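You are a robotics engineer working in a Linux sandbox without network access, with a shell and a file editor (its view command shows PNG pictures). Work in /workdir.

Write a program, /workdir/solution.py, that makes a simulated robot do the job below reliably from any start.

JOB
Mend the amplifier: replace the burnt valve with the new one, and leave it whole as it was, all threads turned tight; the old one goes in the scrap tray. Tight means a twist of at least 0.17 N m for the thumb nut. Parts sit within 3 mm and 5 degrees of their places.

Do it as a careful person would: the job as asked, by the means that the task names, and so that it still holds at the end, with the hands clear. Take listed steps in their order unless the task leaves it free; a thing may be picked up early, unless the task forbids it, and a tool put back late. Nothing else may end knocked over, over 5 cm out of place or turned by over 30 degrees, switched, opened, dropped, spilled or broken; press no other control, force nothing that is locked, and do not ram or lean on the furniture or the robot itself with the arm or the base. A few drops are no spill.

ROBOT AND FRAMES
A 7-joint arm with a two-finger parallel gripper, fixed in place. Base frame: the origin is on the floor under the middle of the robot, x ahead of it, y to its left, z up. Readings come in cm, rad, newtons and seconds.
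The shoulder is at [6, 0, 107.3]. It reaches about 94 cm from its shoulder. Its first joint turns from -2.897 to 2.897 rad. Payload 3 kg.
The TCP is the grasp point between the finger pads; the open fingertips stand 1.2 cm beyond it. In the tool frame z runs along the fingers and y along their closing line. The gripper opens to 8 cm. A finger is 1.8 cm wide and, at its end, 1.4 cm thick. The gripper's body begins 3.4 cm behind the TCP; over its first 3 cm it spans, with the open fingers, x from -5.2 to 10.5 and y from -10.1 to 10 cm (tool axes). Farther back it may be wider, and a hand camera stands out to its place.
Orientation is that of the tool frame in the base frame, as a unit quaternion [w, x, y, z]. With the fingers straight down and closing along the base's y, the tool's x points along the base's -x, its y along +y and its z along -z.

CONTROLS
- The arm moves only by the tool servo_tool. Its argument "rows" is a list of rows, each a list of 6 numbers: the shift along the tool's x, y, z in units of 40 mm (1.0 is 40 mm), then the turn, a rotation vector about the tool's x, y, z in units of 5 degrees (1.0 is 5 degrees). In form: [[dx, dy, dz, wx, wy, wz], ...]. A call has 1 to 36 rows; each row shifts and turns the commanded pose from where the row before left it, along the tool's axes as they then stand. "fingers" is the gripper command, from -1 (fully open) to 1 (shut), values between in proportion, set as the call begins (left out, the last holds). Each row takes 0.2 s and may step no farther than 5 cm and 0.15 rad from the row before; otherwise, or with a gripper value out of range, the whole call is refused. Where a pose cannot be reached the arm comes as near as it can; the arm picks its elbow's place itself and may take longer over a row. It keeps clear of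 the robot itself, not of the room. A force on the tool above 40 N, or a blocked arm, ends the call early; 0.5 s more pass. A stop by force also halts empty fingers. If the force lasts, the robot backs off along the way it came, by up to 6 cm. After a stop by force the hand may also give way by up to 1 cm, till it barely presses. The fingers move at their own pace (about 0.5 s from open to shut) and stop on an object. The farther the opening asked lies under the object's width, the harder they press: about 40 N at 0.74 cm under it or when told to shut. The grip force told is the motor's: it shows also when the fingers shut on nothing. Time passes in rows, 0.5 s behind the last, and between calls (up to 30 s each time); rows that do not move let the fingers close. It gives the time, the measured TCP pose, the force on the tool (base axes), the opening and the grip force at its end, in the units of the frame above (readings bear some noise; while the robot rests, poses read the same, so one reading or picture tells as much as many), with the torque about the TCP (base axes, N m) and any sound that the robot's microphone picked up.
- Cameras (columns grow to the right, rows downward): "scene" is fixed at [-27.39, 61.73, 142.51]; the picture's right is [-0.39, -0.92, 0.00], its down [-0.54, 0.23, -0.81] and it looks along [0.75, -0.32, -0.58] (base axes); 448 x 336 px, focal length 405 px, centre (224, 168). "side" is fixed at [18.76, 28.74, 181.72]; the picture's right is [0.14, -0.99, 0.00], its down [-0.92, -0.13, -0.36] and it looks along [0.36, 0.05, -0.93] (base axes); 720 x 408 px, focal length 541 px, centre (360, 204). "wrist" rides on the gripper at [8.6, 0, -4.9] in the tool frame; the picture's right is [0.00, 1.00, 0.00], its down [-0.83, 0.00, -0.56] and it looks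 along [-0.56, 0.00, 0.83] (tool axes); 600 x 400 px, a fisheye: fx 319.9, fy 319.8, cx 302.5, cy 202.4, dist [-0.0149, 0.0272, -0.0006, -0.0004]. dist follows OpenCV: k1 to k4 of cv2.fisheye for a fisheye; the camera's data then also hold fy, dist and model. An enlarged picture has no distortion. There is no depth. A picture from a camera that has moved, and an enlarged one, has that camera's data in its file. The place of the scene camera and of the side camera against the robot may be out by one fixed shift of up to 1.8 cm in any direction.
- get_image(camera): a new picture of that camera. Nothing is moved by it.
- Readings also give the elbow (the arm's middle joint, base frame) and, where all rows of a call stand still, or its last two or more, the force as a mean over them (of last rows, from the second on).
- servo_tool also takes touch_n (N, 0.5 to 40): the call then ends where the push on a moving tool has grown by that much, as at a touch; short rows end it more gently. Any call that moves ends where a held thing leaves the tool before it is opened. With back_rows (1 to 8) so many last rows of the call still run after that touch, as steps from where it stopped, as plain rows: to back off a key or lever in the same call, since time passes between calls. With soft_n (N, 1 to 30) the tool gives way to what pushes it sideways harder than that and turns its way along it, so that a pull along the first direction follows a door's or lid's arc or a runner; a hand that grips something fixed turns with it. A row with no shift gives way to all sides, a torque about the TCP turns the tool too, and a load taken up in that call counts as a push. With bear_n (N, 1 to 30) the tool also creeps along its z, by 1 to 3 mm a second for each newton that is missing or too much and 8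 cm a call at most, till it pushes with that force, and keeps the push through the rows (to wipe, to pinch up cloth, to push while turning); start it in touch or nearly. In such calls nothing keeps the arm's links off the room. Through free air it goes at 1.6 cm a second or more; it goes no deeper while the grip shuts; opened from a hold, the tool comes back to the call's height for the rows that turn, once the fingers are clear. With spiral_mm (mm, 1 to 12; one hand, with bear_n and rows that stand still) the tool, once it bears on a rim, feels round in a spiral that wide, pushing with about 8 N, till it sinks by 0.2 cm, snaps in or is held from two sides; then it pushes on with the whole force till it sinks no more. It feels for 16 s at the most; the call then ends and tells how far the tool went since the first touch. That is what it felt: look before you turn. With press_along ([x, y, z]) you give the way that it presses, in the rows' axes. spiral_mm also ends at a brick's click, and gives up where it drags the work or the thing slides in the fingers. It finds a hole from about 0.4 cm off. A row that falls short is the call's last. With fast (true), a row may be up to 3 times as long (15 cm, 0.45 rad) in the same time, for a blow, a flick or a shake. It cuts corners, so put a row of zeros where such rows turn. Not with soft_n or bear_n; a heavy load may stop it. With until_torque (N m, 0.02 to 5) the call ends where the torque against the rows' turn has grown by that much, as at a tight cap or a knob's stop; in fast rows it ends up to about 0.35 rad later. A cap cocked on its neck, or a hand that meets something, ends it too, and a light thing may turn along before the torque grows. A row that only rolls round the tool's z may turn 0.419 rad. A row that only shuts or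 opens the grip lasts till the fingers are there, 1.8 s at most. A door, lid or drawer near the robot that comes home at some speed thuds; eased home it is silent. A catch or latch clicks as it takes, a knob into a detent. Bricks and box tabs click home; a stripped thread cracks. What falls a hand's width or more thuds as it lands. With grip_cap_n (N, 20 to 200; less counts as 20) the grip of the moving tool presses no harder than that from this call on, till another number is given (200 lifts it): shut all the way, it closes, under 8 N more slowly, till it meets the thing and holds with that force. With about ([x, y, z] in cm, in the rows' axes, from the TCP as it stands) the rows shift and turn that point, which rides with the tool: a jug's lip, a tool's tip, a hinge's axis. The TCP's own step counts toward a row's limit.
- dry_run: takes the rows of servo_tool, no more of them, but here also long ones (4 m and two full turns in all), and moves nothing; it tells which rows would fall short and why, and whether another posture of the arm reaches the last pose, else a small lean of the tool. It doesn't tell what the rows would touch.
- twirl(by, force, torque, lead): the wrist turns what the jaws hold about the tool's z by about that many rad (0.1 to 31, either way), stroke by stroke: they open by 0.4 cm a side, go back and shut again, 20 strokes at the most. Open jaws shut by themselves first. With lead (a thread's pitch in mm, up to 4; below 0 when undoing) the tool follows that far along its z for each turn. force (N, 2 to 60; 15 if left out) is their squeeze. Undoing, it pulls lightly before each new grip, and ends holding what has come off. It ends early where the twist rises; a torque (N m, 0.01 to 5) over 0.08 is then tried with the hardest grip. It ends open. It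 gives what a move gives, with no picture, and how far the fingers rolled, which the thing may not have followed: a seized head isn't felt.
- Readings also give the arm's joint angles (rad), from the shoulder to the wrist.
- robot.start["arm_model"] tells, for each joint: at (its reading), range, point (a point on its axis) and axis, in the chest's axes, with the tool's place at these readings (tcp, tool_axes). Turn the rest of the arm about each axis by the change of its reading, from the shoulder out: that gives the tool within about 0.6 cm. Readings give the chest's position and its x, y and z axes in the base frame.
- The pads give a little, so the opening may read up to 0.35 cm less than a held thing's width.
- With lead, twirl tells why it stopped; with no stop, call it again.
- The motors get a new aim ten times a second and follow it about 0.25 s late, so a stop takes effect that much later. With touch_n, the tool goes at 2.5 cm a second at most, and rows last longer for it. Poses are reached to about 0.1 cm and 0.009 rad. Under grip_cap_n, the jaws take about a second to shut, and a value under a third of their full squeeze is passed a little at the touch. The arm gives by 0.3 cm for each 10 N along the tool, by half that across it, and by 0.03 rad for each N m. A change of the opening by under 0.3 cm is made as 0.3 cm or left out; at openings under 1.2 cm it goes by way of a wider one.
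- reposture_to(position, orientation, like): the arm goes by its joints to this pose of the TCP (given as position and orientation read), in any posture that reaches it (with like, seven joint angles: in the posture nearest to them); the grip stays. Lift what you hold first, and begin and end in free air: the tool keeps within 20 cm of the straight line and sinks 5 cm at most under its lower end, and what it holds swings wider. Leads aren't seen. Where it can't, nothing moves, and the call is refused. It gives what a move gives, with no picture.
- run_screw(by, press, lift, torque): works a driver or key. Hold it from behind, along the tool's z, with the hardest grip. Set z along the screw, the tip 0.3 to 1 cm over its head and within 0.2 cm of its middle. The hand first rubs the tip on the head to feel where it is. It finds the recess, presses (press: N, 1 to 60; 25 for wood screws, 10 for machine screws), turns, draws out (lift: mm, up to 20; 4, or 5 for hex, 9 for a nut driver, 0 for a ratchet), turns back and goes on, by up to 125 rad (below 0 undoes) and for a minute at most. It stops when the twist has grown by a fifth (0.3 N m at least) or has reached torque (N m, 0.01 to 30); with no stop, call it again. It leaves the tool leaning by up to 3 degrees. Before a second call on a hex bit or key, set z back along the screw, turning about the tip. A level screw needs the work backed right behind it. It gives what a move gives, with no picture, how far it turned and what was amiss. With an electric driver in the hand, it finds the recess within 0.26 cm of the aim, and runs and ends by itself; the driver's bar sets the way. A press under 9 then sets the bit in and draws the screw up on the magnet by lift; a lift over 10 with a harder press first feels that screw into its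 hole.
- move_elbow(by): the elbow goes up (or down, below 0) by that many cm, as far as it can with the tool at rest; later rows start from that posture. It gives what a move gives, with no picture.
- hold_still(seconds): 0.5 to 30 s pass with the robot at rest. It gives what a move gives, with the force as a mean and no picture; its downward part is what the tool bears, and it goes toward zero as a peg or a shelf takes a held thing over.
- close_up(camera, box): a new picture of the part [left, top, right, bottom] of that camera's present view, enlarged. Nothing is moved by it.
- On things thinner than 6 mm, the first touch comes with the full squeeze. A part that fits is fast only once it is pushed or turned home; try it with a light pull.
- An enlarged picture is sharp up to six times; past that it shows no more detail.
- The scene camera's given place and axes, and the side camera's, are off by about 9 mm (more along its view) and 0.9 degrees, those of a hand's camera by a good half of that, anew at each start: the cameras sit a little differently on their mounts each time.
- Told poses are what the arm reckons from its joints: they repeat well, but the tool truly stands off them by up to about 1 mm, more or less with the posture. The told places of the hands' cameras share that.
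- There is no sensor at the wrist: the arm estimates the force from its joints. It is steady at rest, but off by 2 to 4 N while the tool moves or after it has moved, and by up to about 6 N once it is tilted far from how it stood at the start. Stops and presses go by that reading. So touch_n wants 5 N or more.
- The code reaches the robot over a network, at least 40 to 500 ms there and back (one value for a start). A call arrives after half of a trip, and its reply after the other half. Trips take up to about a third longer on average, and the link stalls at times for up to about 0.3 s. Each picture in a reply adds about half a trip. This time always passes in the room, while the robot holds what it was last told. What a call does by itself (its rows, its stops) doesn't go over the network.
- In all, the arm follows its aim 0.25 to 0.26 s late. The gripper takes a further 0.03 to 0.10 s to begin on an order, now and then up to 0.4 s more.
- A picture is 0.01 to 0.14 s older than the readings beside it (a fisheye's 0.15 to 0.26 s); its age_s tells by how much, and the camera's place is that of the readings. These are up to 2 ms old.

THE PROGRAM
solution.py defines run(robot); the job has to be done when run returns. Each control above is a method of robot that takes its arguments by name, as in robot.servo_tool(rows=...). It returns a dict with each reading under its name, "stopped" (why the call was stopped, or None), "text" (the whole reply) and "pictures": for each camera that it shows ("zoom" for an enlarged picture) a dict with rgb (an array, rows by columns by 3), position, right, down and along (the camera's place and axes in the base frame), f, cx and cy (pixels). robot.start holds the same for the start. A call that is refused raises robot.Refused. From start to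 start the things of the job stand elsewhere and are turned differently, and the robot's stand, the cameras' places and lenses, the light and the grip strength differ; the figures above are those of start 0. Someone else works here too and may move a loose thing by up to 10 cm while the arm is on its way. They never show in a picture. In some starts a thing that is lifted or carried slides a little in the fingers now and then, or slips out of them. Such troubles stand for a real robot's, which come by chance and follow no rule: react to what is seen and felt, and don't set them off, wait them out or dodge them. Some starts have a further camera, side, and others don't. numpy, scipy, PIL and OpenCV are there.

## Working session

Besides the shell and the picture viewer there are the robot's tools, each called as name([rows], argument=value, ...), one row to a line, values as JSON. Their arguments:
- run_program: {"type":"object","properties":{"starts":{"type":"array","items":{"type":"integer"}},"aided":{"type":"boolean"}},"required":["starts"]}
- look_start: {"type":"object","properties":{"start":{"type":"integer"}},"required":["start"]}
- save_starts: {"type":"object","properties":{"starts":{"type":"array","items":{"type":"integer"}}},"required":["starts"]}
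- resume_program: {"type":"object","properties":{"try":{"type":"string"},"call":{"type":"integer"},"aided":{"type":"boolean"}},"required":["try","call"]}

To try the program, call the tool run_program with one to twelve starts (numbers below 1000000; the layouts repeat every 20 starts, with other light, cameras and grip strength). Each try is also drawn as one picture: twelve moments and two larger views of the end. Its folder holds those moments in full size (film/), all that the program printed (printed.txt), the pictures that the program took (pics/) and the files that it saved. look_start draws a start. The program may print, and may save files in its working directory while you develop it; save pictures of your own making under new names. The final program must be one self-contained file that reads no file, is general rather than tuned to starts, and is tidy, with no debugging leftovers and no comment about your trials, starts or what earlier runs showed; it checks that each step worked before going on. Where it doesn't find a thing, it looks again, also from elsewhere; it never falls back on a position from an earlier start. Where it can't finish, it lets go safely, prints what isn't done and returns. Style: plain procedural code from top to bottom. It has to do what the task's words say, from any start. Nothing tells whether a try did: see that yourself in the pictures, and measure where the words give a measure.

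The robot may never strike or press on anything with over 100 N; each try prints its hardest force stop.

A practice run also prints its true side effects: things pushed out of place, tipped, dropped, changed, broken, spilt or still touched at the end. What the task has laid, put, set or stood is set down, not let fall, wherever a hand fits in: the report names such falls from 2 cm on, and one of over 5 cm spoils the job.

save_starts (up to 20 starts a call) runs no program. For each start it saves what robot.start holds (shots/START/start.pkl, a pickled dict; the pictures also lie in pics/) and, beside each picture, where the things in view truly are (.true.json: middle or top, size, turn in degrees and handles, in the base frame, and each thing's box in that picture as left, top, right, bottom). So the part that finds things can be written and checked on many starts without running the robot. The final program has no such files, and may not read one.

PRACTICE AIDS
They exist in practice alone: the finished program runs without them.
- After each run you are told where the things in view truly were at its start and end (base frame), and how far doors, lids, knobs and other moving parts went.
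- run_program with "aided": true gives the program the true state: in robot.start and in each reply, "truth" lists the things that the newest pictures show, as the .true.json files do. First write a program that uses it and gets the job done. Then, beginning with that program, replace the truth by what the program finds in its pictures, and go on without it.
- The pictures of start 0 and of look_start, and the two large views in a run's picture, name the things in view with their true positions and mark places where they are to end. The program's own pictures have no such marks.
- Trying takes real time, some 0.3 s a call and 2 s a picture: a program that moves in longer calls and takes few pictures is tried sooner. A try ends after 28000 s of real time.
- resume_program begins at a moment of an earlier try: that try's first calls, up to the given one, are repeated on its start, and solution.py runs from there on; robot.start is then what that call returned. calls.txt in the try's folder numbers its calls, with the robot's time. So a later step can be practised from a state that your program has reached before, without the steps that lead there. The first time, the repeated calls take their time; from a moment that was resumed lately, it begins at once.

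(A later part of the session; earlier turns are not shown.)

```bash
cd /workdir && cat dev/src/20_camera.py dev/src/30_plan.py
```

```text
# ---------------------------------------------------------------- pictures

def view_of(picture):
    """A picture's camera, and measures of its colours that do not depend on the light's strength."""
    logs = np.log(cv2.GaussianBlur(picture["rgb"].astype(np.float32), (0, 0), 0.8) + 4)
    warm, cool = logs[..., 0] - logs[..., 1], logs[..., 2] - logs[..., 1]
    warmer, cooler = warm - S.wood[0], cool - S.wood[1]
    return SimpleNamespace(
        position=np.array(picture["position"], float),
        axes=np.array([picture["right"], picture["down"], picture["along"]], float),
        focal=np.array([picture["f"], picture.get("fy", picture["f"])], float),
        centre=np.array([picture["cx"], picture["cy"]], float),
        dist=picture.get("dist"), hidden=np.zeros(warm.shape, np.uint8),
        colours={"warm": warm, "cool": cool, "dark": -2 * logs[..., 1],
                 "red": ramp(warm, 0.4, 1.2),
                 "brass": ramp(cool, -0.55, -1.1) * ramp(warm, 1.1, 0.6),
                 "orange": ramp(warmer, 0.0, 0.16),
                 "grey": ramp(cooler - warmer, 0.0, 0.45),
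                 "blue": ramp(cool - warm, -0.3, 0.4),
                 "wood": ramp(np.hypot(warmer, cooler / 2), 0.15, 0.08)})


def ramp(values, none, full):
    return np.clip((values - none) / (full - none), 0, 1)


def corrected(view, frame, error):
    """The view from where the wrist camera truly sits; error is its shift and turn in the tool frame."""
    view = SimpleNamespace(**vars(view))
    view.position = view.position + frame @ error[:3]
    view.axes = view.axes @ turn(frame @ error[3:]).T
    return view


def bent(view, angle):
    return angle * np.polyval([*view.dist[::-1], 1.0], angle ** 2)


def project(view, points):
    """Pixels (column, row) at which points are seen."""
    seen = (points - view.position) @ view.axes.T
    off = np.maximum(np.hypot(seen[..., 0], seen[..., 1]), 1e-9)
    if view.dist is None:
        scale = 1 / np.maximum(seen[..., 2], 1e-3)
    else:
        scale = bent(view, np.minimum(np.arctan2(off, seen[..., 2]), 1.7)) / off
    return view.centre + view.focal * seen[..., :2] * scale[..., None]


def ray(view, pixel):
    flat = (np.asarray(pixel, float) - view.centre) / view.focal
    off = max(np.linalg.norm(flat), 1e-9)
    angle = math.atan(off)
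    if view.dist is not None:
        angles = np.linspace(0, 1.5, 600)
        angle = np.interp(off, bent(view, angles), angles)
    return np.array([*(flat / off * math.sin(angle)), math.cos(angle)]) @ view.axes


def at_height(view, pixel, z):
    way = ray(view, pixel)
    return view.position + way * (z - view.position[2]) / way[2]


def sample(view, colour, points):
    """A colour measure where points are seen; NaN where they are hidden or out of the picture."""
    where = np.moveaxis(project(view, points), -1, 0)[::-1]
    values = ndimage.map_coordinates(view.colours[colour], where, order=1, cval=np.nan)
    return np.where(ndimage.map_coordinates(view.hidden, where, order=0), np.nan, values)


def hide(view, points):
    """Leave out the part of the picture that a convex body covers."""
    pixels = np.clip(project(view, points), -1e4, 1e4).astype(np.int32)
    cv2.fillConvexPoly(view.hidden, cv2.convexHull(pixels), 1)


def blobs(mask, least):
    """The connected parts of a mask, largest first, each as an array of (row, column)."""
    labels, _ = ndimage.label(mask)
    parts = [np.argwhere(labels[box] == i + 1) + [box[0].start, box[1].start]
             for i, box in enumerate(ndimage.find_objects(labels))]
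    return sorted((part for part in parts if len(part) >= least), key=len, reverse=True)


def square(half, step):
    """A level grid of offsets."""
    ticks = step * np.arange(-round(half / step), round(half / step) + 1)
    return np.stack([*np.meshgrid(ticks, ticks, indexing="ij"), np.zeros((len(ticks),) * 2)], axis=-1)


def box_points(low, high, step=0.7):
    """Points all over the faces of a box."""
    ticks = [np.linspace(a, b, math.ceil((b - a) / step) + 1) for a, b in zip(low, high)]
    points = np.stack(np.meshgrid(*ticks), axis=-1).reshape(-1, 3)
    return points[(np.isclose(points, low) | np.isclose(points, high)).any(axis=1)]


# ---------------------------------------------------------------- outlines
# An outline is a list of edges in a thing's own frame, whose origin is the thing's middle. An edge has
# points, normals that lead out of its colour, and the height of a wall of that colour below it.

def arc(colour, centre, radius, count, span=(0, 2 * math.pi), wall=0.0, outward=1):
    angles = span[0] + (np.arange(count) + 0.5) * (span[1] - span[0]) / count
    normals = np.column_stack([np.cos(angles), np.sin(angles), 0 * angles])
    return SimpleNamespace(colour=colour, points=centre + radius * normals, normals=outward * normals, wall=wall)


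def line(colour, start, end, count, z=0.0, wall=0.0):
    """A straight edge with the colour on its left."""
    start, end = np.array([*start, z]), np.array([*end, z])
    points = start + (np.arange(count)[:, None] + 0.5) / count * (end - start)
    normals = np.tile(np.cross(unit(end - start), UP), (count, 1))
    return SimpleNamespace(colour=colour, points=points, normals=normals, wall=wall)


def band(x, radius, count, outward):
    """The edge of a valve's dark base where it crosses the valve's upper side."""
    angles = np.linspace(-1.0, 1.0, count)
    points = np.column_stack([x + 0 * angles, radius * np.sin(angles), radius * np.cos(angles)])
    return SimpleNamespace(colour="dark", points=points, normals=np.tile([outward, 0, 0], (count, 1)), wall=0.0)


def block_outline(colour, size, counts):
    x, y, z = np.array(size) / 2
    sides = [((-0.9 * x, -y), (0.9 * x, -y)), ((x, -0.7 * y), (x, 0.7 * y)),
             ((0.9 * x, y), (-0.9 * x, y)), ((-x, 0.7 * y), (-x, -0.7 * y))]
    return [line(colour, *side, counts[i % 2], z, size[2]) for i, side in enumerate(sides)]


def valve_outline(glass):
    dome = GLASS_RADIUS - VALVE_END
    return [line(glass, (dome, -GLASS_RADIUS), (VALVE_NECK, -GLASS_RADIUS), 9),
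            line(glass, (VALVE_NECK, GLASS_RADIUS), (dome, GLASS_RADIUS), 9),
            arc(glass, (dome, 0, 0), GLASS_RADIUS, 8, (math.pi / 2, 1.5 * math.pi)),
            line("dark", (VALVE_NECK, -BASE_RADIUS), (VALVE_FOOT, -BASE_RADIUS), 4),
            line("dark", (VALVE_FOOT, BASE_RADIUS), (VALVE_NECK, BASE_RADIUS), 4),
            band(VALVE_FOOT, BASE_RADIUS, 6, 1)]


def kind(size, outline, repeat):
    """A sort of thing: its size as it lies, its outline from above, and the turn that repeats that."""
    half = np.array(size) / 2
    return SimpleNamespace(half=half, outline=outline, repeat=repeat, points=box_points(-half, half))


NEW_VALVE = kind(VALVE_SIZE, valve_outline("grey") + [band(VALVE_NECK, BASE_RADIUS, 6, -1)], 2 * math.pi)
OLD_VALVE = kind(VALVE_SIZE, valve_outline("dark"), 2 * math.pi)
HOLDER = kind(HOLDER_SIZE, block_outline("orange", HOLDER_SIZE, (8, 8)), math.pi / 2)
TRAY = kind(TRAY_SIZE, block_outline("blue", TRAY_SIZE, (12, 8)), math.pi)
BAR = kind(BAR_SIZE, block_outline("red", BAR_SIZE, (14, 5)), math.pi)
NUT = kind(NUT_SIZE, [arc("brass", NUT_SIZE[2] / 2 * UP, NUT_SIZE[0] / 2, 24, wall=NUT_SIZE[2]),
                      arc("brass", NUT_SIZE[2] / 2 * UP, 0.38, 12, outward=-1)], 0.0)
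STANDING_VALVE = kind(VALVE_SIZE[::-1], [arc("grey", 3.1 * UP, GLASS_RADIUS, 24, wall=6.2)], 0.0)
TRAY.points = TRAY.points[np.isclose(np.abs(TRAY.points), TRAY.half)[:, :2].any(axis=1)]  # its walls alone
BORE = [arc("dark", HOLDER_SIZE[2] / 2 * UP, 1.15, 24)]


def edge_pairs(view, edge, position, frame, gap):
    """Offsets from a thing's middle to points just inside and just outside one of its edges."""
    eye = (view.position - position) @ frame
    facing = ((eye - edge.points) * edge.normals).sum(axis=1) > 0
    points = edge.points - edge.wall * facing[:, None] * UP
    return np.array([points - gap * edge.normals, points + gap * edge.normals]) @ frame.T


def contrast(view, outline, position, frame, gap=0.3):
    """How well an outline at a pose fits the picture: about 0.9 for a perfect fit."""
    rises = np.concatenate([np.subtract(*sample(view, edge.colour,
                                                position + edge_pairs(view, edge, position, frame, gap)))
                            for edge in outline])
    return np.nansum(np.tanh(1.5 * rises)) / (0.4 * len(rises) + 0.6 * np.isfinite(rises).sum())


def climb(score, start, steps):
    """The nearest peak of a score, sought with first steps of the given sizes."""
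    simplex = np.vstack([start, start + np.diag(steps)])
    return minimize(lambda x: -score(x), start, method="Nelder-Mead",
                    options={"initial_simplex": simplex, "xatol": 0.003, "fatol": 1e-3}).x


def settle(view, outline, pose_at, start, steps):
    """The numbers near start at which pose_at puts an outline best on the picture, and that fit."""
    x, steps = np.array(start, float), np.array(steps)
    for share, gaps in ((1.0, (0.35, 0.18)), (0.3, (0.18, 0.07))):
        x = climb(lambda x: sum(contrast(view, outline, *pose_at(x), gap) for gap in gaps), x, share * steps)
    return x, contrast(view, outline, *pose_at(x))


def match(view, sort, centre, reach, allowed=None):
    """The best place for a thing that lies level with its middle at the centre's height and within
    reach of that: position, frame and fit."""
    step = 0.25
    edge = math.ceil((np.linalg.norm(sort.half[:2]) + sort.half[2] + 0.5) / step)
    grid = centre + square(reach + edge * step, step)
    maps = {part.colour: sample(view, part.colour, grid).astype(np.float32) for part in sort.outline}
    places = grid[edge:-edge, edge:-edge]
    size, best = len(places), (-np.inf, centre, 0.0)
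    barred = 0.0 if allowed is None else 2.0 * ~allowed(places)
    slant = (centre - view.position) / (centre - view.position)[2]
    for heading in np.arange(0, sort.repeat + 1e-6, min(0.2, 2.5 / edge)):
        total, seen, count = 0.0, 0.0, 0
        for part in sort.outline:
            pairs = edge_pairs(view, part, centre, turn(heading * UP), 0.35)
            cells = np.round((pairs - pairs[..., 2:] * slant) / step).astype(int).clip(-edge, edge) + edge
            for (i, j, _), (k, m, _) in zip(*cells):
                rise = maps[part.colour][i:i + size, j:j + size] - maps[part.colour][k:k + size, m:m + size]
                valid = np.isfinite(rise)
                total, seen, count = total + np.where(valid, np.tanh(1.5 * rise), 0), seen + valid, count + 1
        fits = total / (0.4 * count + 0.6 * seen) - barred
        if fits.max() > best[0]:
            best = (fits.max(), places.reshape(-1, 3)[fits.argmax()], heading)

    def pose_at(x):
        return np.array([x[0], x[1], centre[2]]), turn(x[2] * UP)

    x, fit = settle(view, sort.outline, pose_at, [*best[1][:2], best[2]], [0.2, 0.2, 0.05])
    return *pose_at(x), fit if best[0] > 0 else 0.0


# ---------------------------------------------------------------- keeping clear

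HAND_BODY = np.array([((-1.95, -10.3, -5), (1.95, 10.3, -3.4)), ((-2.6, -10.4, -10.5), (2.6, 10.4, -5)),
                      ((-5.2, -2.2, -8.6), (-2.5, 2.2, -3.9)),  # the box opposite the camera
                      ((7, -1.7, -8), (10.7, 1.7, -4)), ((2.5, -0.8, -12), (8, 0.8, -6.5)),  # camera and stalk
                      ((-6.5, -9, -15), (6.5, 9, -10.5)), ((-5, -5, -26), (5, 5, -15))])  # wrist
FINGER = np.array([((-0.9, 0, -0.8), (0.9, 1.45, 1.2)), ((-1.05, 0, -3.4), (1.05, 2.6, -0.8))])


def finger_boxes(width):
    one = FINGER + [0, width / 2, 0]
    other = one.copy()
    other[..., 1] = -one[:, ::-1, 1]
    return np.vstack([one, other])


def thing(sort, position, frame=np.eye(3)):
    return SimpleNamespace(sort=sort, position=position, frame=frame)


def points_of(item):
    return item.position + item.sort.points @ item.frame.T


def held_at(position, frame):
    """The held thing as it stands when the tool has this pose."""
    return thing(S.grip.sort, position + frame @ S.grip.position, frame @ S.grip.frame)


def obstacles(*spared):
    """Points all over what must not be touched."""
    return np.vstack([S.fixtures] + [points_of(item) for name, item in S.things.items()
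                                     if name not in (S.holding, *spared)])


def gap_to(cloud, position, frame, boxes):
    """The least distance from a cloud of points to boxes at a pose, up to 5 cm."""
    local = (cloud - position) @ frame
    local = local[((local > boxes[:, 0].min(axis=0) - 5) & (local < boxes[:, 1].max(axis=0) + 5)).all(axis=1)]
    outside = np.maximum(np.maximum(boxes[:, 0] - local[:, None], local[:, None] - boxes[:, 1]), 0)
    return math.sqrt((outside ** 2).sum(axis=-1).min(initial=25))


def room_for(item, cloud):
    return gap_to(cloud, item.position, item.frame, np.array([(-item.sort.half, item.sort.half)]))


def lowest(position, frame, boxes):
    """The height over the table of the lowest corner of boxes at a pose."""
    return position[2] - S.origin[2] + (boxes * frame[2]).min(axis=1).sum(axis=1).min()


def clearance(position, frame, width, cloud):
    boxes = np.vstack([HAND_BODY, finger_boxes(width)])
    return min(gap_to(cloud, position, frame, boxes), lowest(position, frame, HAND_BODY))


def reachable(position, frame, cloud):
    q = posture(position, frame)
    if q is None or min((q - S.joint_low).min(), (S.joint_high - q).min()) < 0.12 or q[3] < 0.6:
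        return False
    wrist = forward(q)[2][5]
    return wrist[2] > S.origin[2] + 9 and np.linalg.norm(cloud - wrist, axis=1).min() > 9


def option(cost, position, frame, width):
    return SimpleNamespace(cost=cost, position=position, frame=frame, width=width)


def choose(options, cloud, least=0.25):
    """The cheapest pose that the arm reaches and that the hand can come down to; None if there is none."""
    free = []
    for pose in options:
        gap = clearance(pose.position, pose.frame, pose.width, cloud)
        if gap >= least and clearance(pose.position + 5 * UP, pose.frame, pose.width, cloud) >= least:
            pose.cost += 1 / gap
            free.append(pose)
    for pose in sorted(free, key=lambda pose: pose.cost):
        if all(reachable(pose.position + z * UP, pose.frame, cloud) for z in (0, 8)):
            return pose
    return None


def swing(position, frame):
    """How far the hand has to turn to come to a pose."""
    return abs(split(position, frame)[1] - split(*S.aim)[1])


def travel(position, frame):
    """Go up, across and down to a pose, no higher than it takes to clear everything."""
    cloud, (start, start_frame) = obstacles(), S.aim

    def passes(p, R):
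        if S.holding:
            load = held_at(p, R)
            if room_for(load, cloud) < 1.0 or points_of(load)[:, 2].min() < S.origin[2] + 3.5:
                return False
        return clearance(p, R, S.width, cloud) > 1.0 and lowest(p, R, finger_boxes(S.width)) > 3.5

    for height in max(start[2], position[2]) + np.arange(0, 36, 1.5):
        over_start, over_goal = np.array([*start[:2], height]), np.array([*position[:2], height])
        poses = [(over_start, start_frame)] + path((over_start, start_frame), (over_goal, frame), 1.5)
        if all(passes(*pose) for pose in poses):
            break
    else:
        raise Mishap("there is no free way")
    if height > start[2] + 0.1:
        go(over_start, step=2.5)
    if frame[2, 2] > -0.85:
        take_reading(S.robot.move_elbow(by=30))
    go(over_goal, frame, step=3.0)
    if height > position[2] + 0.1:
        go(position, frame, step=2.0)
```

```bash
cd /workdir && cat dev/src/40_look.py dev/debug.py dev/lib.py dev/build.sh tmp/t6.py
```

```text
# ---------------------------------------------------------------- looking

def look():
    """The wrist camera's view, without the fingers."""
    rest()
    view = corrected(view_of(S.robot.get_image(camera="wrist")["pictures"]["wrist"]), S.frame, S.camera_error)
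    for low, high in finger_boxes(S.width):
        hide(view, S.position + box_points(low - 0.1, high + 0.1) @ S.frame.T)
    return view


def look_down(spot, height):
    """Look from straight above a spot, from that height or as little higher as the hand needs."""
    options = []
    for more in (0, 3, 6, 10, 15):
        for heading in S.back + np.arange(12) * 30 * DEG:
            frame = hand(heading, -20 * DEG)
            position = spot + (height + more) * UP - frame @ S.camera
            options.append(option(0.2 * more + swing(position, frame), position, frame, S.width))
    pose = choose(options, obstacles(), 1.5)
    if pose is None:
        raise Mishap("a place cannot be looked at")
    travel(pose.position, pose.frame)
    return look()


def hide_amplifier(view):
    for low, high in AMPLIFIER + [((-10.7, -1.6, CHASSIS_TOP), (10.7, 1.6, NUT_TOP))]:
        hide(view, S.origin + box_points(low, high, 3.0) @ S.axes.T)
    return view


def bar_in(view):
    """The likeliest pair of nuts on a red bar: how well they fit, and the middles of their tops."""
    spots = [part.mean(axis=0)[::-1] for part in blobs(view.colours["brass"] > 0.6, 6)[:25]]
    spots = [spot for spot in spots if ray(view, spot)[2] < -0.1]
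    best = (0.0, None)
    for pair in itertools.combinations(spots, 2):
        under = [at_height(view, spot, view.position[2] - 1) for spot in pair]
        z = view.position[2] - 2 * STUD_U / apart(*under)
        if not 60 < z < 115:
            continue
        nuts = np.array([at_height(view, spot, z) for spot in pair]) + 0.4 * UP
        frame = turn(heading_of(nuts[1] - nuts[0]) * UP)
        fits = [contrast(view, BAR.outline[::2], nuts.mean(axis=0) - 1.8 * UP, frame, 0.8)]
        fits += [contrast(view, NUT.outline[:1], nut - 0.65 * UP, frame, 0.7) for nut in nuts]
        if min(fits) > best[0]:
            best = (min(fits), nuts)
    return best


def set_bench(nuts):
    """Lay the bench axes through the nuts' tops; the amplifier's back is its side away from the robot."""
    S.origin = nuts.mean(axis=0) - NUT_TOP * UP
    S.back = heading_of(nuts[1] - nuts[0]) + math.pi / 2
    if level(S.back) @ (S.origin - S.shoulder) < 0:
        S.back += math.pi
    S.axes = turn((S.back - math.pi / 2) * UP)


def find_amplifier():
    """Take a hint from the first pictures, or look round for one, and confirm it from above."""
    home, height = S.position.copy(), S.position[2]
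    hints = sorted((bar_in(view_of(picture)) for picture in S.robot.start["pictures"].values()),
                   key=lambda hint: -hint[0])
    for bearing in [None] * len(hints) + [0, 40, -40, 80, -80]:
        if bearing is None:
            fit, nuts = hints.pop(0)
        else:
            go(S.shoulder + turn(bearing * DEG * UP) @ (home - S.shoulder), hand(bearing * DEG))
            fit, nuts = bar_in(look())
        if fit < 0.3:
            continue
        set_bench(nuts)
        over = bench(0, -8, 36)
        if not move(np.array([*over[:2], max(height, over[2])]), hand(S.back)) or not move(over):
            continue
        fit, nuts = bar_in(look())
        if fit > 0.45:
            set_bench(nuts)
            return
    raise Trouble("the amplifier was not found")


def nut_hole(view, top):
    """The middle of the hole in a nut whose top is about at that place; None if no hole shows."""
    for _ in range(2):
        near = top + square(0.65, 0.025)
        cool, radius = sample(view, "cool", near), apart(near, top)
        if np.isnan(cool).any():
            return None
        weight = ramp(cool - np.median(cool[(radius > 0.55) & (radius < 0.65)]), 0.2, 0.5) * (radius < 0.6)
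        if weight.sum() < 100:
            return None
        top = np.tensordot(weight, near) / weight.sum()
    return top


def fit_camera(sightings, nut_height=None):
    """Work out how the wrist camera sits and where the nuts are, from sightings of their holes."""
    def nuts_of(x):
        return np.column_stack([x[6:10].reshape(2, 2), [x[10]] * 2])

    def misfit(x):
        nuts = nuts_of(x)
        off = [x[:3] / 0.8, x[3:6] / 0.01, [(apart(*nuts) - 2 * STUD_U) / 0.05]]
        if nut_height is not None:
            off.append([(x[10] - nut_height) / 0.02])
        for view, frame, side, pixel in sightings:
            view = corrected(view, frame, x[:6])
            off.append(np.cross(ray(view, pixel), nuts[side] - 0.1 * UP - view.position) / 0.04)
        return np.concatenate(off)

    start = [*S.camera_error, *bench(-STUD_U, 0, 0)[:2], *bench(STUD_U, 0, NUT_TOP)]
    x = least_squares(misfit, start, loss="soft_l1", x_scale=[1] * 3 + [0.05] * 3 + [1] * 5).x
    S.camera_error = x[:6]
    set_bench(nuts_of(x))
    dbg("camera", len(sightings), x[:3].round(2), (x[3:6] / DEG).round(2), "rms", misfit(x)[8:].std().round(2) * 0.04, "origin", S.origin.round(2), "back", round(S.back / DEG, 2))


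def calibrate():
    """Sight the nuts from all round, and feel the bar for its height."""
    sightings = []
    for place, heading, pitch in (((0, -1, 26), 0, 0), ((-3.4, 0, 27), -90, 0), ((-6, 0, 24), -60, 20),
                                  ((4, -1, 23), 30, 20), ((3.4, 0, 27), 90, 0), ((0, 0, 26), 150, 0),
                                  ((-3, 0, 27), 90, -25), ((2, 0, 21), 90, 0)):
        if not move(bench(*place), hand(S.back + heading * DEG, pitch * DEG)):
            continue
        view = look()
        as_told = corrected(view, S.frame, -S.camera_error)
        for side, u in enumerate((-STUD_U, STUD_U)):
            middle, _, fit = match(view, NUT, bench(u, 0, NUT_TOP - 0.65), 2.5)
            hole = nut_hole(view, middle + 0.65 * UP) if fit > 0.45 else None
            if hole is not None:
                sightings.append((as_told, S.frame, side, project(view, hole)))
        if len(sightings) > 2:
            fit_camera(sightings)
    if len(sightings) < 8:
        raise Trouble("the nuts were not seen well enough")
    fingers(0)
    go(bench(0, 0, BAR_TOP + 2.4))
    if feel(bench(0, 0, BAR_TOP + 0.4), S.origin[2] + BAR_TOP + 1.2):
        rest()
        fit_camera(sightings, S.position[2] - 1.2 - BAR_TOP + NUT_TOP)
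    rise(5)
    fingers(8)


def on_table(points):
    """Whether points lie over the table, outside the amplifier."""
    u, v, _ = np.moveaxis(on_bench(points), -1, 0)
    return (S.table.find_simplex(points[..., :2]) >= 0) & ((abs(u) > 15) | (v < -4.2)) & (v < 16)


def spot_thing(view, sort, near, reach):
    """A thing of that sort lying on the table in a view, and how well it fits."""
    centre = np.array([*near[:2], S.origin[2] + sort.half[2]])
    position, frame, fit = match(view, sort, centre, reach, on_table)
    return thing(sort, position, frame), fit


def survey():
    """Map the table: its extent, the loose things of the job, and whatever else stands on it."""
    S.fixtures = S.origin + np.vstack([box_points(*box) for box in AMPLIFIER] + [BEHIND]) @ S.axes.T
    S.things = {"bar": thing(BAR, bench(0, 0, BAR_TOP - 0.5), S.axes)}
    for side, u in (("left", -1), ("right", 1)):
        S.things[side + " nut"] = thing(NUT, bench(u * STUD_U, 0, NUT_TOP - 0.65))
        S.things[side + " valve"] = thing(STANDING_VALVE, bench(u * SOCKET_U, 0, VALVE_TOP - VALVE_END), S.axes)
    cells = S.origin + (square(60, 1.0)[:, 25:77] - [8, 0, 0]) @ S.axes.T
    views = []
    for u in (0, 22, -22, -38):
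        travel(bench(u, -10, 30), hand(S.back, -20 * DEG))
        if not views:
            front = S.origin + (square(20, 1.0)[:, 2:12]) @ S.axes.T
            S.wood = [np.nanmedian(sample(look(), colour, front)) for colour in ("warm", "cool")]
        views.append(hide_amplifier(look()))
    wood = np.any([sample(view, "wood", cells) > 0.5 for view in views], axis=0)
    seen = np.any([np.isfinite(sample(view, "wood", cells)) for view in views], axis=0)
    top = blobs(ndimage.binary_opening(wood, iterations=2), 1)[0]
    S.table = Delaunay(cells[top[:, 0], top[:, 1], :2][ConvexHull(top).vertices])
    for name, sort in (("tray", TRAY), ("holder", HOLDER), ("new valve", NEW_VALVE)):
        item, fit = max((spot_thing(view, sort, view.position, 24) for view in views), key=lambda seen: seen[1])
        dbg("survey", name, on_bench(item.position).round(1), round(fit, 2))
        if fit > 0.5:
            S.things[name] = item
    others = cells[ndimage.binary_opening(seen & ~wood, np.ones((2, 2))) & on_table(cells)]
    known = cKDTree(obstacles())
    S.clutter = others[known.query(others)[0] > 3.5]
    S.fixtures = np.vstack([S.fixtures, S.clutter + 2 * UP, S.clutter + 4.5 * UP])
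    dbg("clutter", len(S.clutter), "table", on_bench(np.c_[S.table.points, 0 * S.table.points[:, 0]])[:, :2].round().tolist())


def locate(name, sort):
    """Find a thing that lies on the table, where it last was or anywhere else, and sight it from above."""
    places = [(S.things[name].position, 17, 12), (S.things[name].position, 28, 20)] if name in S.things else []
    places += [(bench(u, v, 0), 30, 20) for u, v in ((-22, -6), (0, -14), (22, -6), (-36, -4), (-22, 8), (22, 8))]
    for spot, height, reach in places:
        for _ in range(3):
            spot = np.array([*spot[:2], S.origin[2]])
            view = hide_amplifier(look_down(spot, height))
            item, fit = spot_thing(view, sort, spot, reach)
            dbg("locate", name, on_bench(item.position).round(2), round(wrap(heading_of(item.frame[:, 0]) - S.back + math.pi / 2) / DEG, 1), round(fit, 2))
            if fit < 0.45:
                break
            if apart(item.position, spot) < 2.5 and height < 20:
                if fit < 0.58:
                    break
                S.things[name] = item
                return item, view
            spot, height, reach = item.position, 17, 6
    raise Trouble(f"the {name} was not found")


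# ======== development only
_logfile = open("log.txt", "w")
def dbg(*a):
    print(*a, file=_logfile, flush=True)

class _Log:
    def __init__(self, robot):
        self._r = robot; self.Refused = robot.Refused; self.start = robot.start; self.n = 0; self.saved = 0
    def __getattr__(self, name):
        f = getattr(self._r, name)
        def call(**kw):
            import sys
            fr, who = sys._getframe(1), []
            while fr and len(who) < 12:
                if fr.f_code.co_name not in ("servo", "move", "call", "_run", "run", "<module>", "<lambda>"): who.append(fr.f_code.co_name)
                if fr.f_code.co_name == "run": break
                fr = fr.f_back
            who = "<".join(who[:3])
            try:
                r = f(**kw)
            except Exception as e:
                self.n += 1
                dbg("   #%d %s REFUSED %s [%s]" % (self.n, name, e, who)); raise
            self.n += 1
            if "truth" in r: S.truth = r["truth"]
            if "position" in r:
                p = np.array(r["position"])
                b = np.round(on_bench(p), 2).tolist() if hasattr(S, "origin") else p
                o = {k: (len(v) if k == "rows" else round(v, 2) if isinstance(v, float) else v) for k, v in kw.items() if k not in ("like", "position", "orientation")}
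                dbg("   #%d %.0fs %s %s -> %s F%s Mz%.2f w%.2f g%.0f q%s %s %s [%s]" % (self.n, r["t"], name[:6], o, b, r["ft_force"], r["moment"][2], r["gripper_width"], r["grip_force"], np.round(r["joint angles"], 2).tolist(), (r["stopped"] or "")[:110], r.get("heard") or "", who))
            else:
                dbg("   #%d %s %s [%s]" % (self.n, name, {k: v for k, v in kw.items() if k != "rows"}, who))
                if r.get("pictures"):
                    import pickle
                    pic = dict(next(iter(r["pictures"].values())))
                    pic["rgb"] = cv2.imencode(".png", pic["rgb"])[1].tobytes()
                    st = {k: v for k, v in vars(S).items() if k not in ("robot", "reading", "views", "maps")}
                    st["reading"] = {k: v for k, v in getattr(S, "reading", {}).items() if k != "pictures"}
                    st["who"] = who
                    pickle.dump((pic, st), open("p%03d.pkl" % self.n, "wb"))
            return r
        return call

_run = run
def run(robot):
    _run(_Log(robot))
import pickle,glob,numpy as np,cv2,math,sys,os,re,importlib.util,types
sys.path.insert(0,'/workdir/dev')
import tools
from mont import mont
def loadp(f):
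    p,st=pickle.load(open(f,'rb')); p['rgb']=cv2.imdecode(np.frombuffer(p['rgb'],np.uint8),1); return p,st
def survey(s): return sorted(glob.glob(f'/workdir/runs/01[789]_start{s}/p0*.pkl'))
def sol(files=None):
    m=types.ModuleType('sol'); src=''.join(open(f).read() for f in (files or sorted(glob.glob('/workdir/dev/src/*.py'))))
    m.dbg=lambda *a:None
    exec(compile(src,'sol','exec'),m.__dict__); return m
def bgr(a): return np.ascontiguousarray(a[:,:,::-1])
#!/bin/bash
# usage: build.sh [dev [extra.py]] | final
cd /workdir
if [ "$1" = final ]; then
  cat dev/src/*.py | grep -v '^\s*dbg(' > solution.py
else
  cat dev/src/*.py $2 dev/debug.py > solution.py
fi
python3 -m py_compile solution.py
import sys,time; sys.path.insert(0,'dev')
from lib import *
m=sol(); globals().update({k:v for k,v in vars(m).items() if not k.startswith('__')})
S.wood=(.25,-.45)
for s in range(40):
    st=tools.start(s); o,u,v=tools.amp(s); row='%2d'%s
    P=[st['pictures'][c] for c in ('scene','side','wrist')]+([loadp(survey(s)[0])[0]] if s<20 else [])
    for p in P:
        f,n=bar_in(view_of(p)); row+='  %.2f %5.1f'%(f,np.linalg.norm(n.mean(0)-o-[0,0,90.2])) if n is not None else ' '*12
    print(row,end='\n' if s%2 else ' ||')
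```

```bash
cd /workdir && sed -i 's/^def survey(s)/def surv(s)/' dev/lib.py && sed -i 's/survey(s)/surv(s)/g' tmp/t*.py && python3 tmp/t6.py; cat dev/tools.py dev/show.sh dev/mont.py
```

```text
 0  0.44   2.6  0.80   2.4  0.08  36.2  0.84   0.9 || 1  0.72   1.9  0.02  50.1  0.79   0.9  0.84   0.6
 2  0.19   2.4  0.76   1.6  0.84   0.4  0.84   0.6 || 3  0.75   3.2  0.80   1.6  0.49   2.8  0.84   1.7
 4  0.39   2.0  0.06  81.2  0.85   0.1  0.84   0.1 || 5  0.68   1.6  0.80   1.8  0.79   0.9  0.84   0.7
 6  0.60   1.9  0.72   0.3  0.68   1.1  0.84   1.1 || 7  0.65   2.2  0.66   1.2  0.85   0.6  0.84   0.2
 8  0.76   3.0  0.06  31.8  0.04  49.2  0.84   0.6 || 9  0.74   2.9              0.33   0.8  0.84   0.3
10  0.55   4.2  0.82   2.8  0.17  40.5  0.84   0.9 ||11  0.28   2.8  0.77   1.6  0.66   0.8  0.84   0.6
12  0.46   1.6  0.06  67.1  0.13  33.0  0.84   1.0 ||13  0.57   1.3  0.14  32.6  0.40   1.2  0.84   0.7
14  0.21   1.7  0.67   0.8  0.81   1.0  0.84   0.9 ||15  0.39   1.9  0.81   1.9  0.17  52.7  0.84   1.8
16  0.63   0.9  0.24   5.1  0.65   1.2  0.84   0.3 ||17  0.64   2.6  0.77   1.2  0.85   0.7  0.84   1.2
18  0.59   3.3  0.74   2.2  0.47   1.1  0.84   0.4 ||19  0.73   3.3  0.72   2.8  0.10  45.0  0.84   0.5
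20  0.52   2.1  0.71   1.3  0.27  38.2 ||21  0.73   3.5  0.52   1.8  0.82   0.1
22  0.53   1.4  0.00  47.2  0.31   0.7 ||23  0.26  37.3  0.78   1.1  0.51   1.0
24  0.40   1.1  0.76   1.1  0.45   1.0 ||25  0.43   1.4  0.76   2.4  0.06  34.5
26  0.38   3.8  0.68   2.0  0.31   0.6 ||27  0.48   4.0  0.63   2.0  0.57   0.2
28  0.68   0.9  0.30   1.6  0.77   0.9 ||29  0.78   2.2  0.59   1.9  0.12  31.6
30  0.28   4.3  0.57   4.9  0.09  30.6 ||31  0.15  43.4  0.68   1.1  0.78   0.7
32  0.08  43.5  0.67   0.7  0.82   0.4 ||33  0.65   1.8  0.68   2.0  0.76   0.6
34  0.67   3.5  0.27   3.5  0.26   1.1 ||35  0.54   2.2  0.20  28.7  0.33   2.2
36  0.70   4.2  0.70   1.7  0.35   0.8 ||37  0.55   2.1  0.68   1.5  0.84   0.8
38  0.36   2.1  0.68   2.2  0.20  27.8 ||39  0.69   1.5              0.12 102.2
import pickle,json,numpy as np,cv2,math,glob,os
def start(s): return pickle.load(open(f'/workdir/shots/{s}/start.pkl','rb'))
def things(s):
    T={}
    for c in ('side','scene','wrist'):
        f=f'/workdir/shots/{s}/pics/000_{c}.true.json'
        if os.path.exists(f):
            for t in json.load(open(f))['things']:
                T[(t['name'],tuple(t.get('centre',t.get('top'))))]=t
    return list(T.values())
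def amp(s):
    b=[t for t in things(s) if t['name']=='retainer bar'][0]
    a=math.radians(b['yaw'])
    return np.array(b['centre'][:2]+[0]),np.array([math.cos(a),math.sin(a),0]),np.array([-math.sin(a),math.cos(a),0])
def load(f):
    d=json.load(open(f[:-4]+'.json'))
    d={k:(np.array(v) if isinstance(v,list) else v) for k,v in d.items()}
    d['rgb']=cv2.imread(f)[:,:,::-1].copy()
    return d
def proj(pic,P):
    d=np.asarray(P,float)-pic['position']
    x,y,z=d@pic['right'],d@pic['down'],d@pic['along']
    if 'dist' in pic:
        r=np.hypot(x,y);th=np.arctan2(r,z);k=pic['dist']
        td=th*(1+k[0]*th**2+k[1]*th**4+k[2]*th**6+k[3]*th**8)
        s=td/np.maximum(r,1e-9)
        return np.stack([pic['cx']+pic['f']*x*s,pic['cy']+pic['fy']*y*s],-1)
    return np.stack([pic['cx']+pic['f']*x/z,pic['cy']+pic['f']*y/z],-1)
def ortho(pic,o,u,v,z,ur,vr,res):
    U,V=np.meshgrid(np.arange(ur[0],ur[1],res),np.arange(vr[1],vr[0],-res))
    P=o*[1,1,0]+U[...,None]*u+V[...,None]*v+[0,0,z]
    q=proj(pic,P).astype(np.float32)
    return cv2.remap(pic['rgb'],q[...,0],q[...,1],cv2.INTER_LINEAR)
d=${1:-$(ls -d /workdir/runs/* | tail -1)}
grep -v '^     err' $d/printed.txt | sed 's/ q \[.*\] stop/ stop/; s/: the force on the tool changed by as much.*/ TOUCH/; s/stop: None//' | cut -c1-220 | awk '/^      /{gsub(/^ +/," ");printf "%s",$0;next}{printf "\n%s",$0}' | sed 's/  */ /g'
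import sys,cv2,numpy as np,os
def mont(files,out,cols=3,size=None):
    ims=[]
    for f in files:
        im=cv2.imread(f) if isinstance(f,str) else f
        if size: 
            s=size/max(im.shape[:2]); im=cv2.resize(im,None,fx=s,fy=s,interpolation=cv2.INTER_AREA)
        if isinstance(f,str): cv2.putText(im,os.path.basename(f)[:-4],(3,14),0,0.5,(0,255,255),1)
        ims.append(im)
    H=max(i.shape[0] for i in ims);W=max(i.shape[1] for i in ims)
    ims=[np.pad(i,((0,H-i.shape[0]),(0,W-i.shape[1]),(0,0))) for i in ims]
    while len(ims)%cols: ims.append(np.zeros_like(ims[0]))
    cv2.imwrite(out,np.vstack([np.hstack(ims[i:i+cols]) for i in range(0,len(ims),cols)]))
if __name__=='__main__':
    mont(sys.argv[3:],'/workdir/tmp/m.png',int(sys.argv[1]),int(sys.argv[2]))
```

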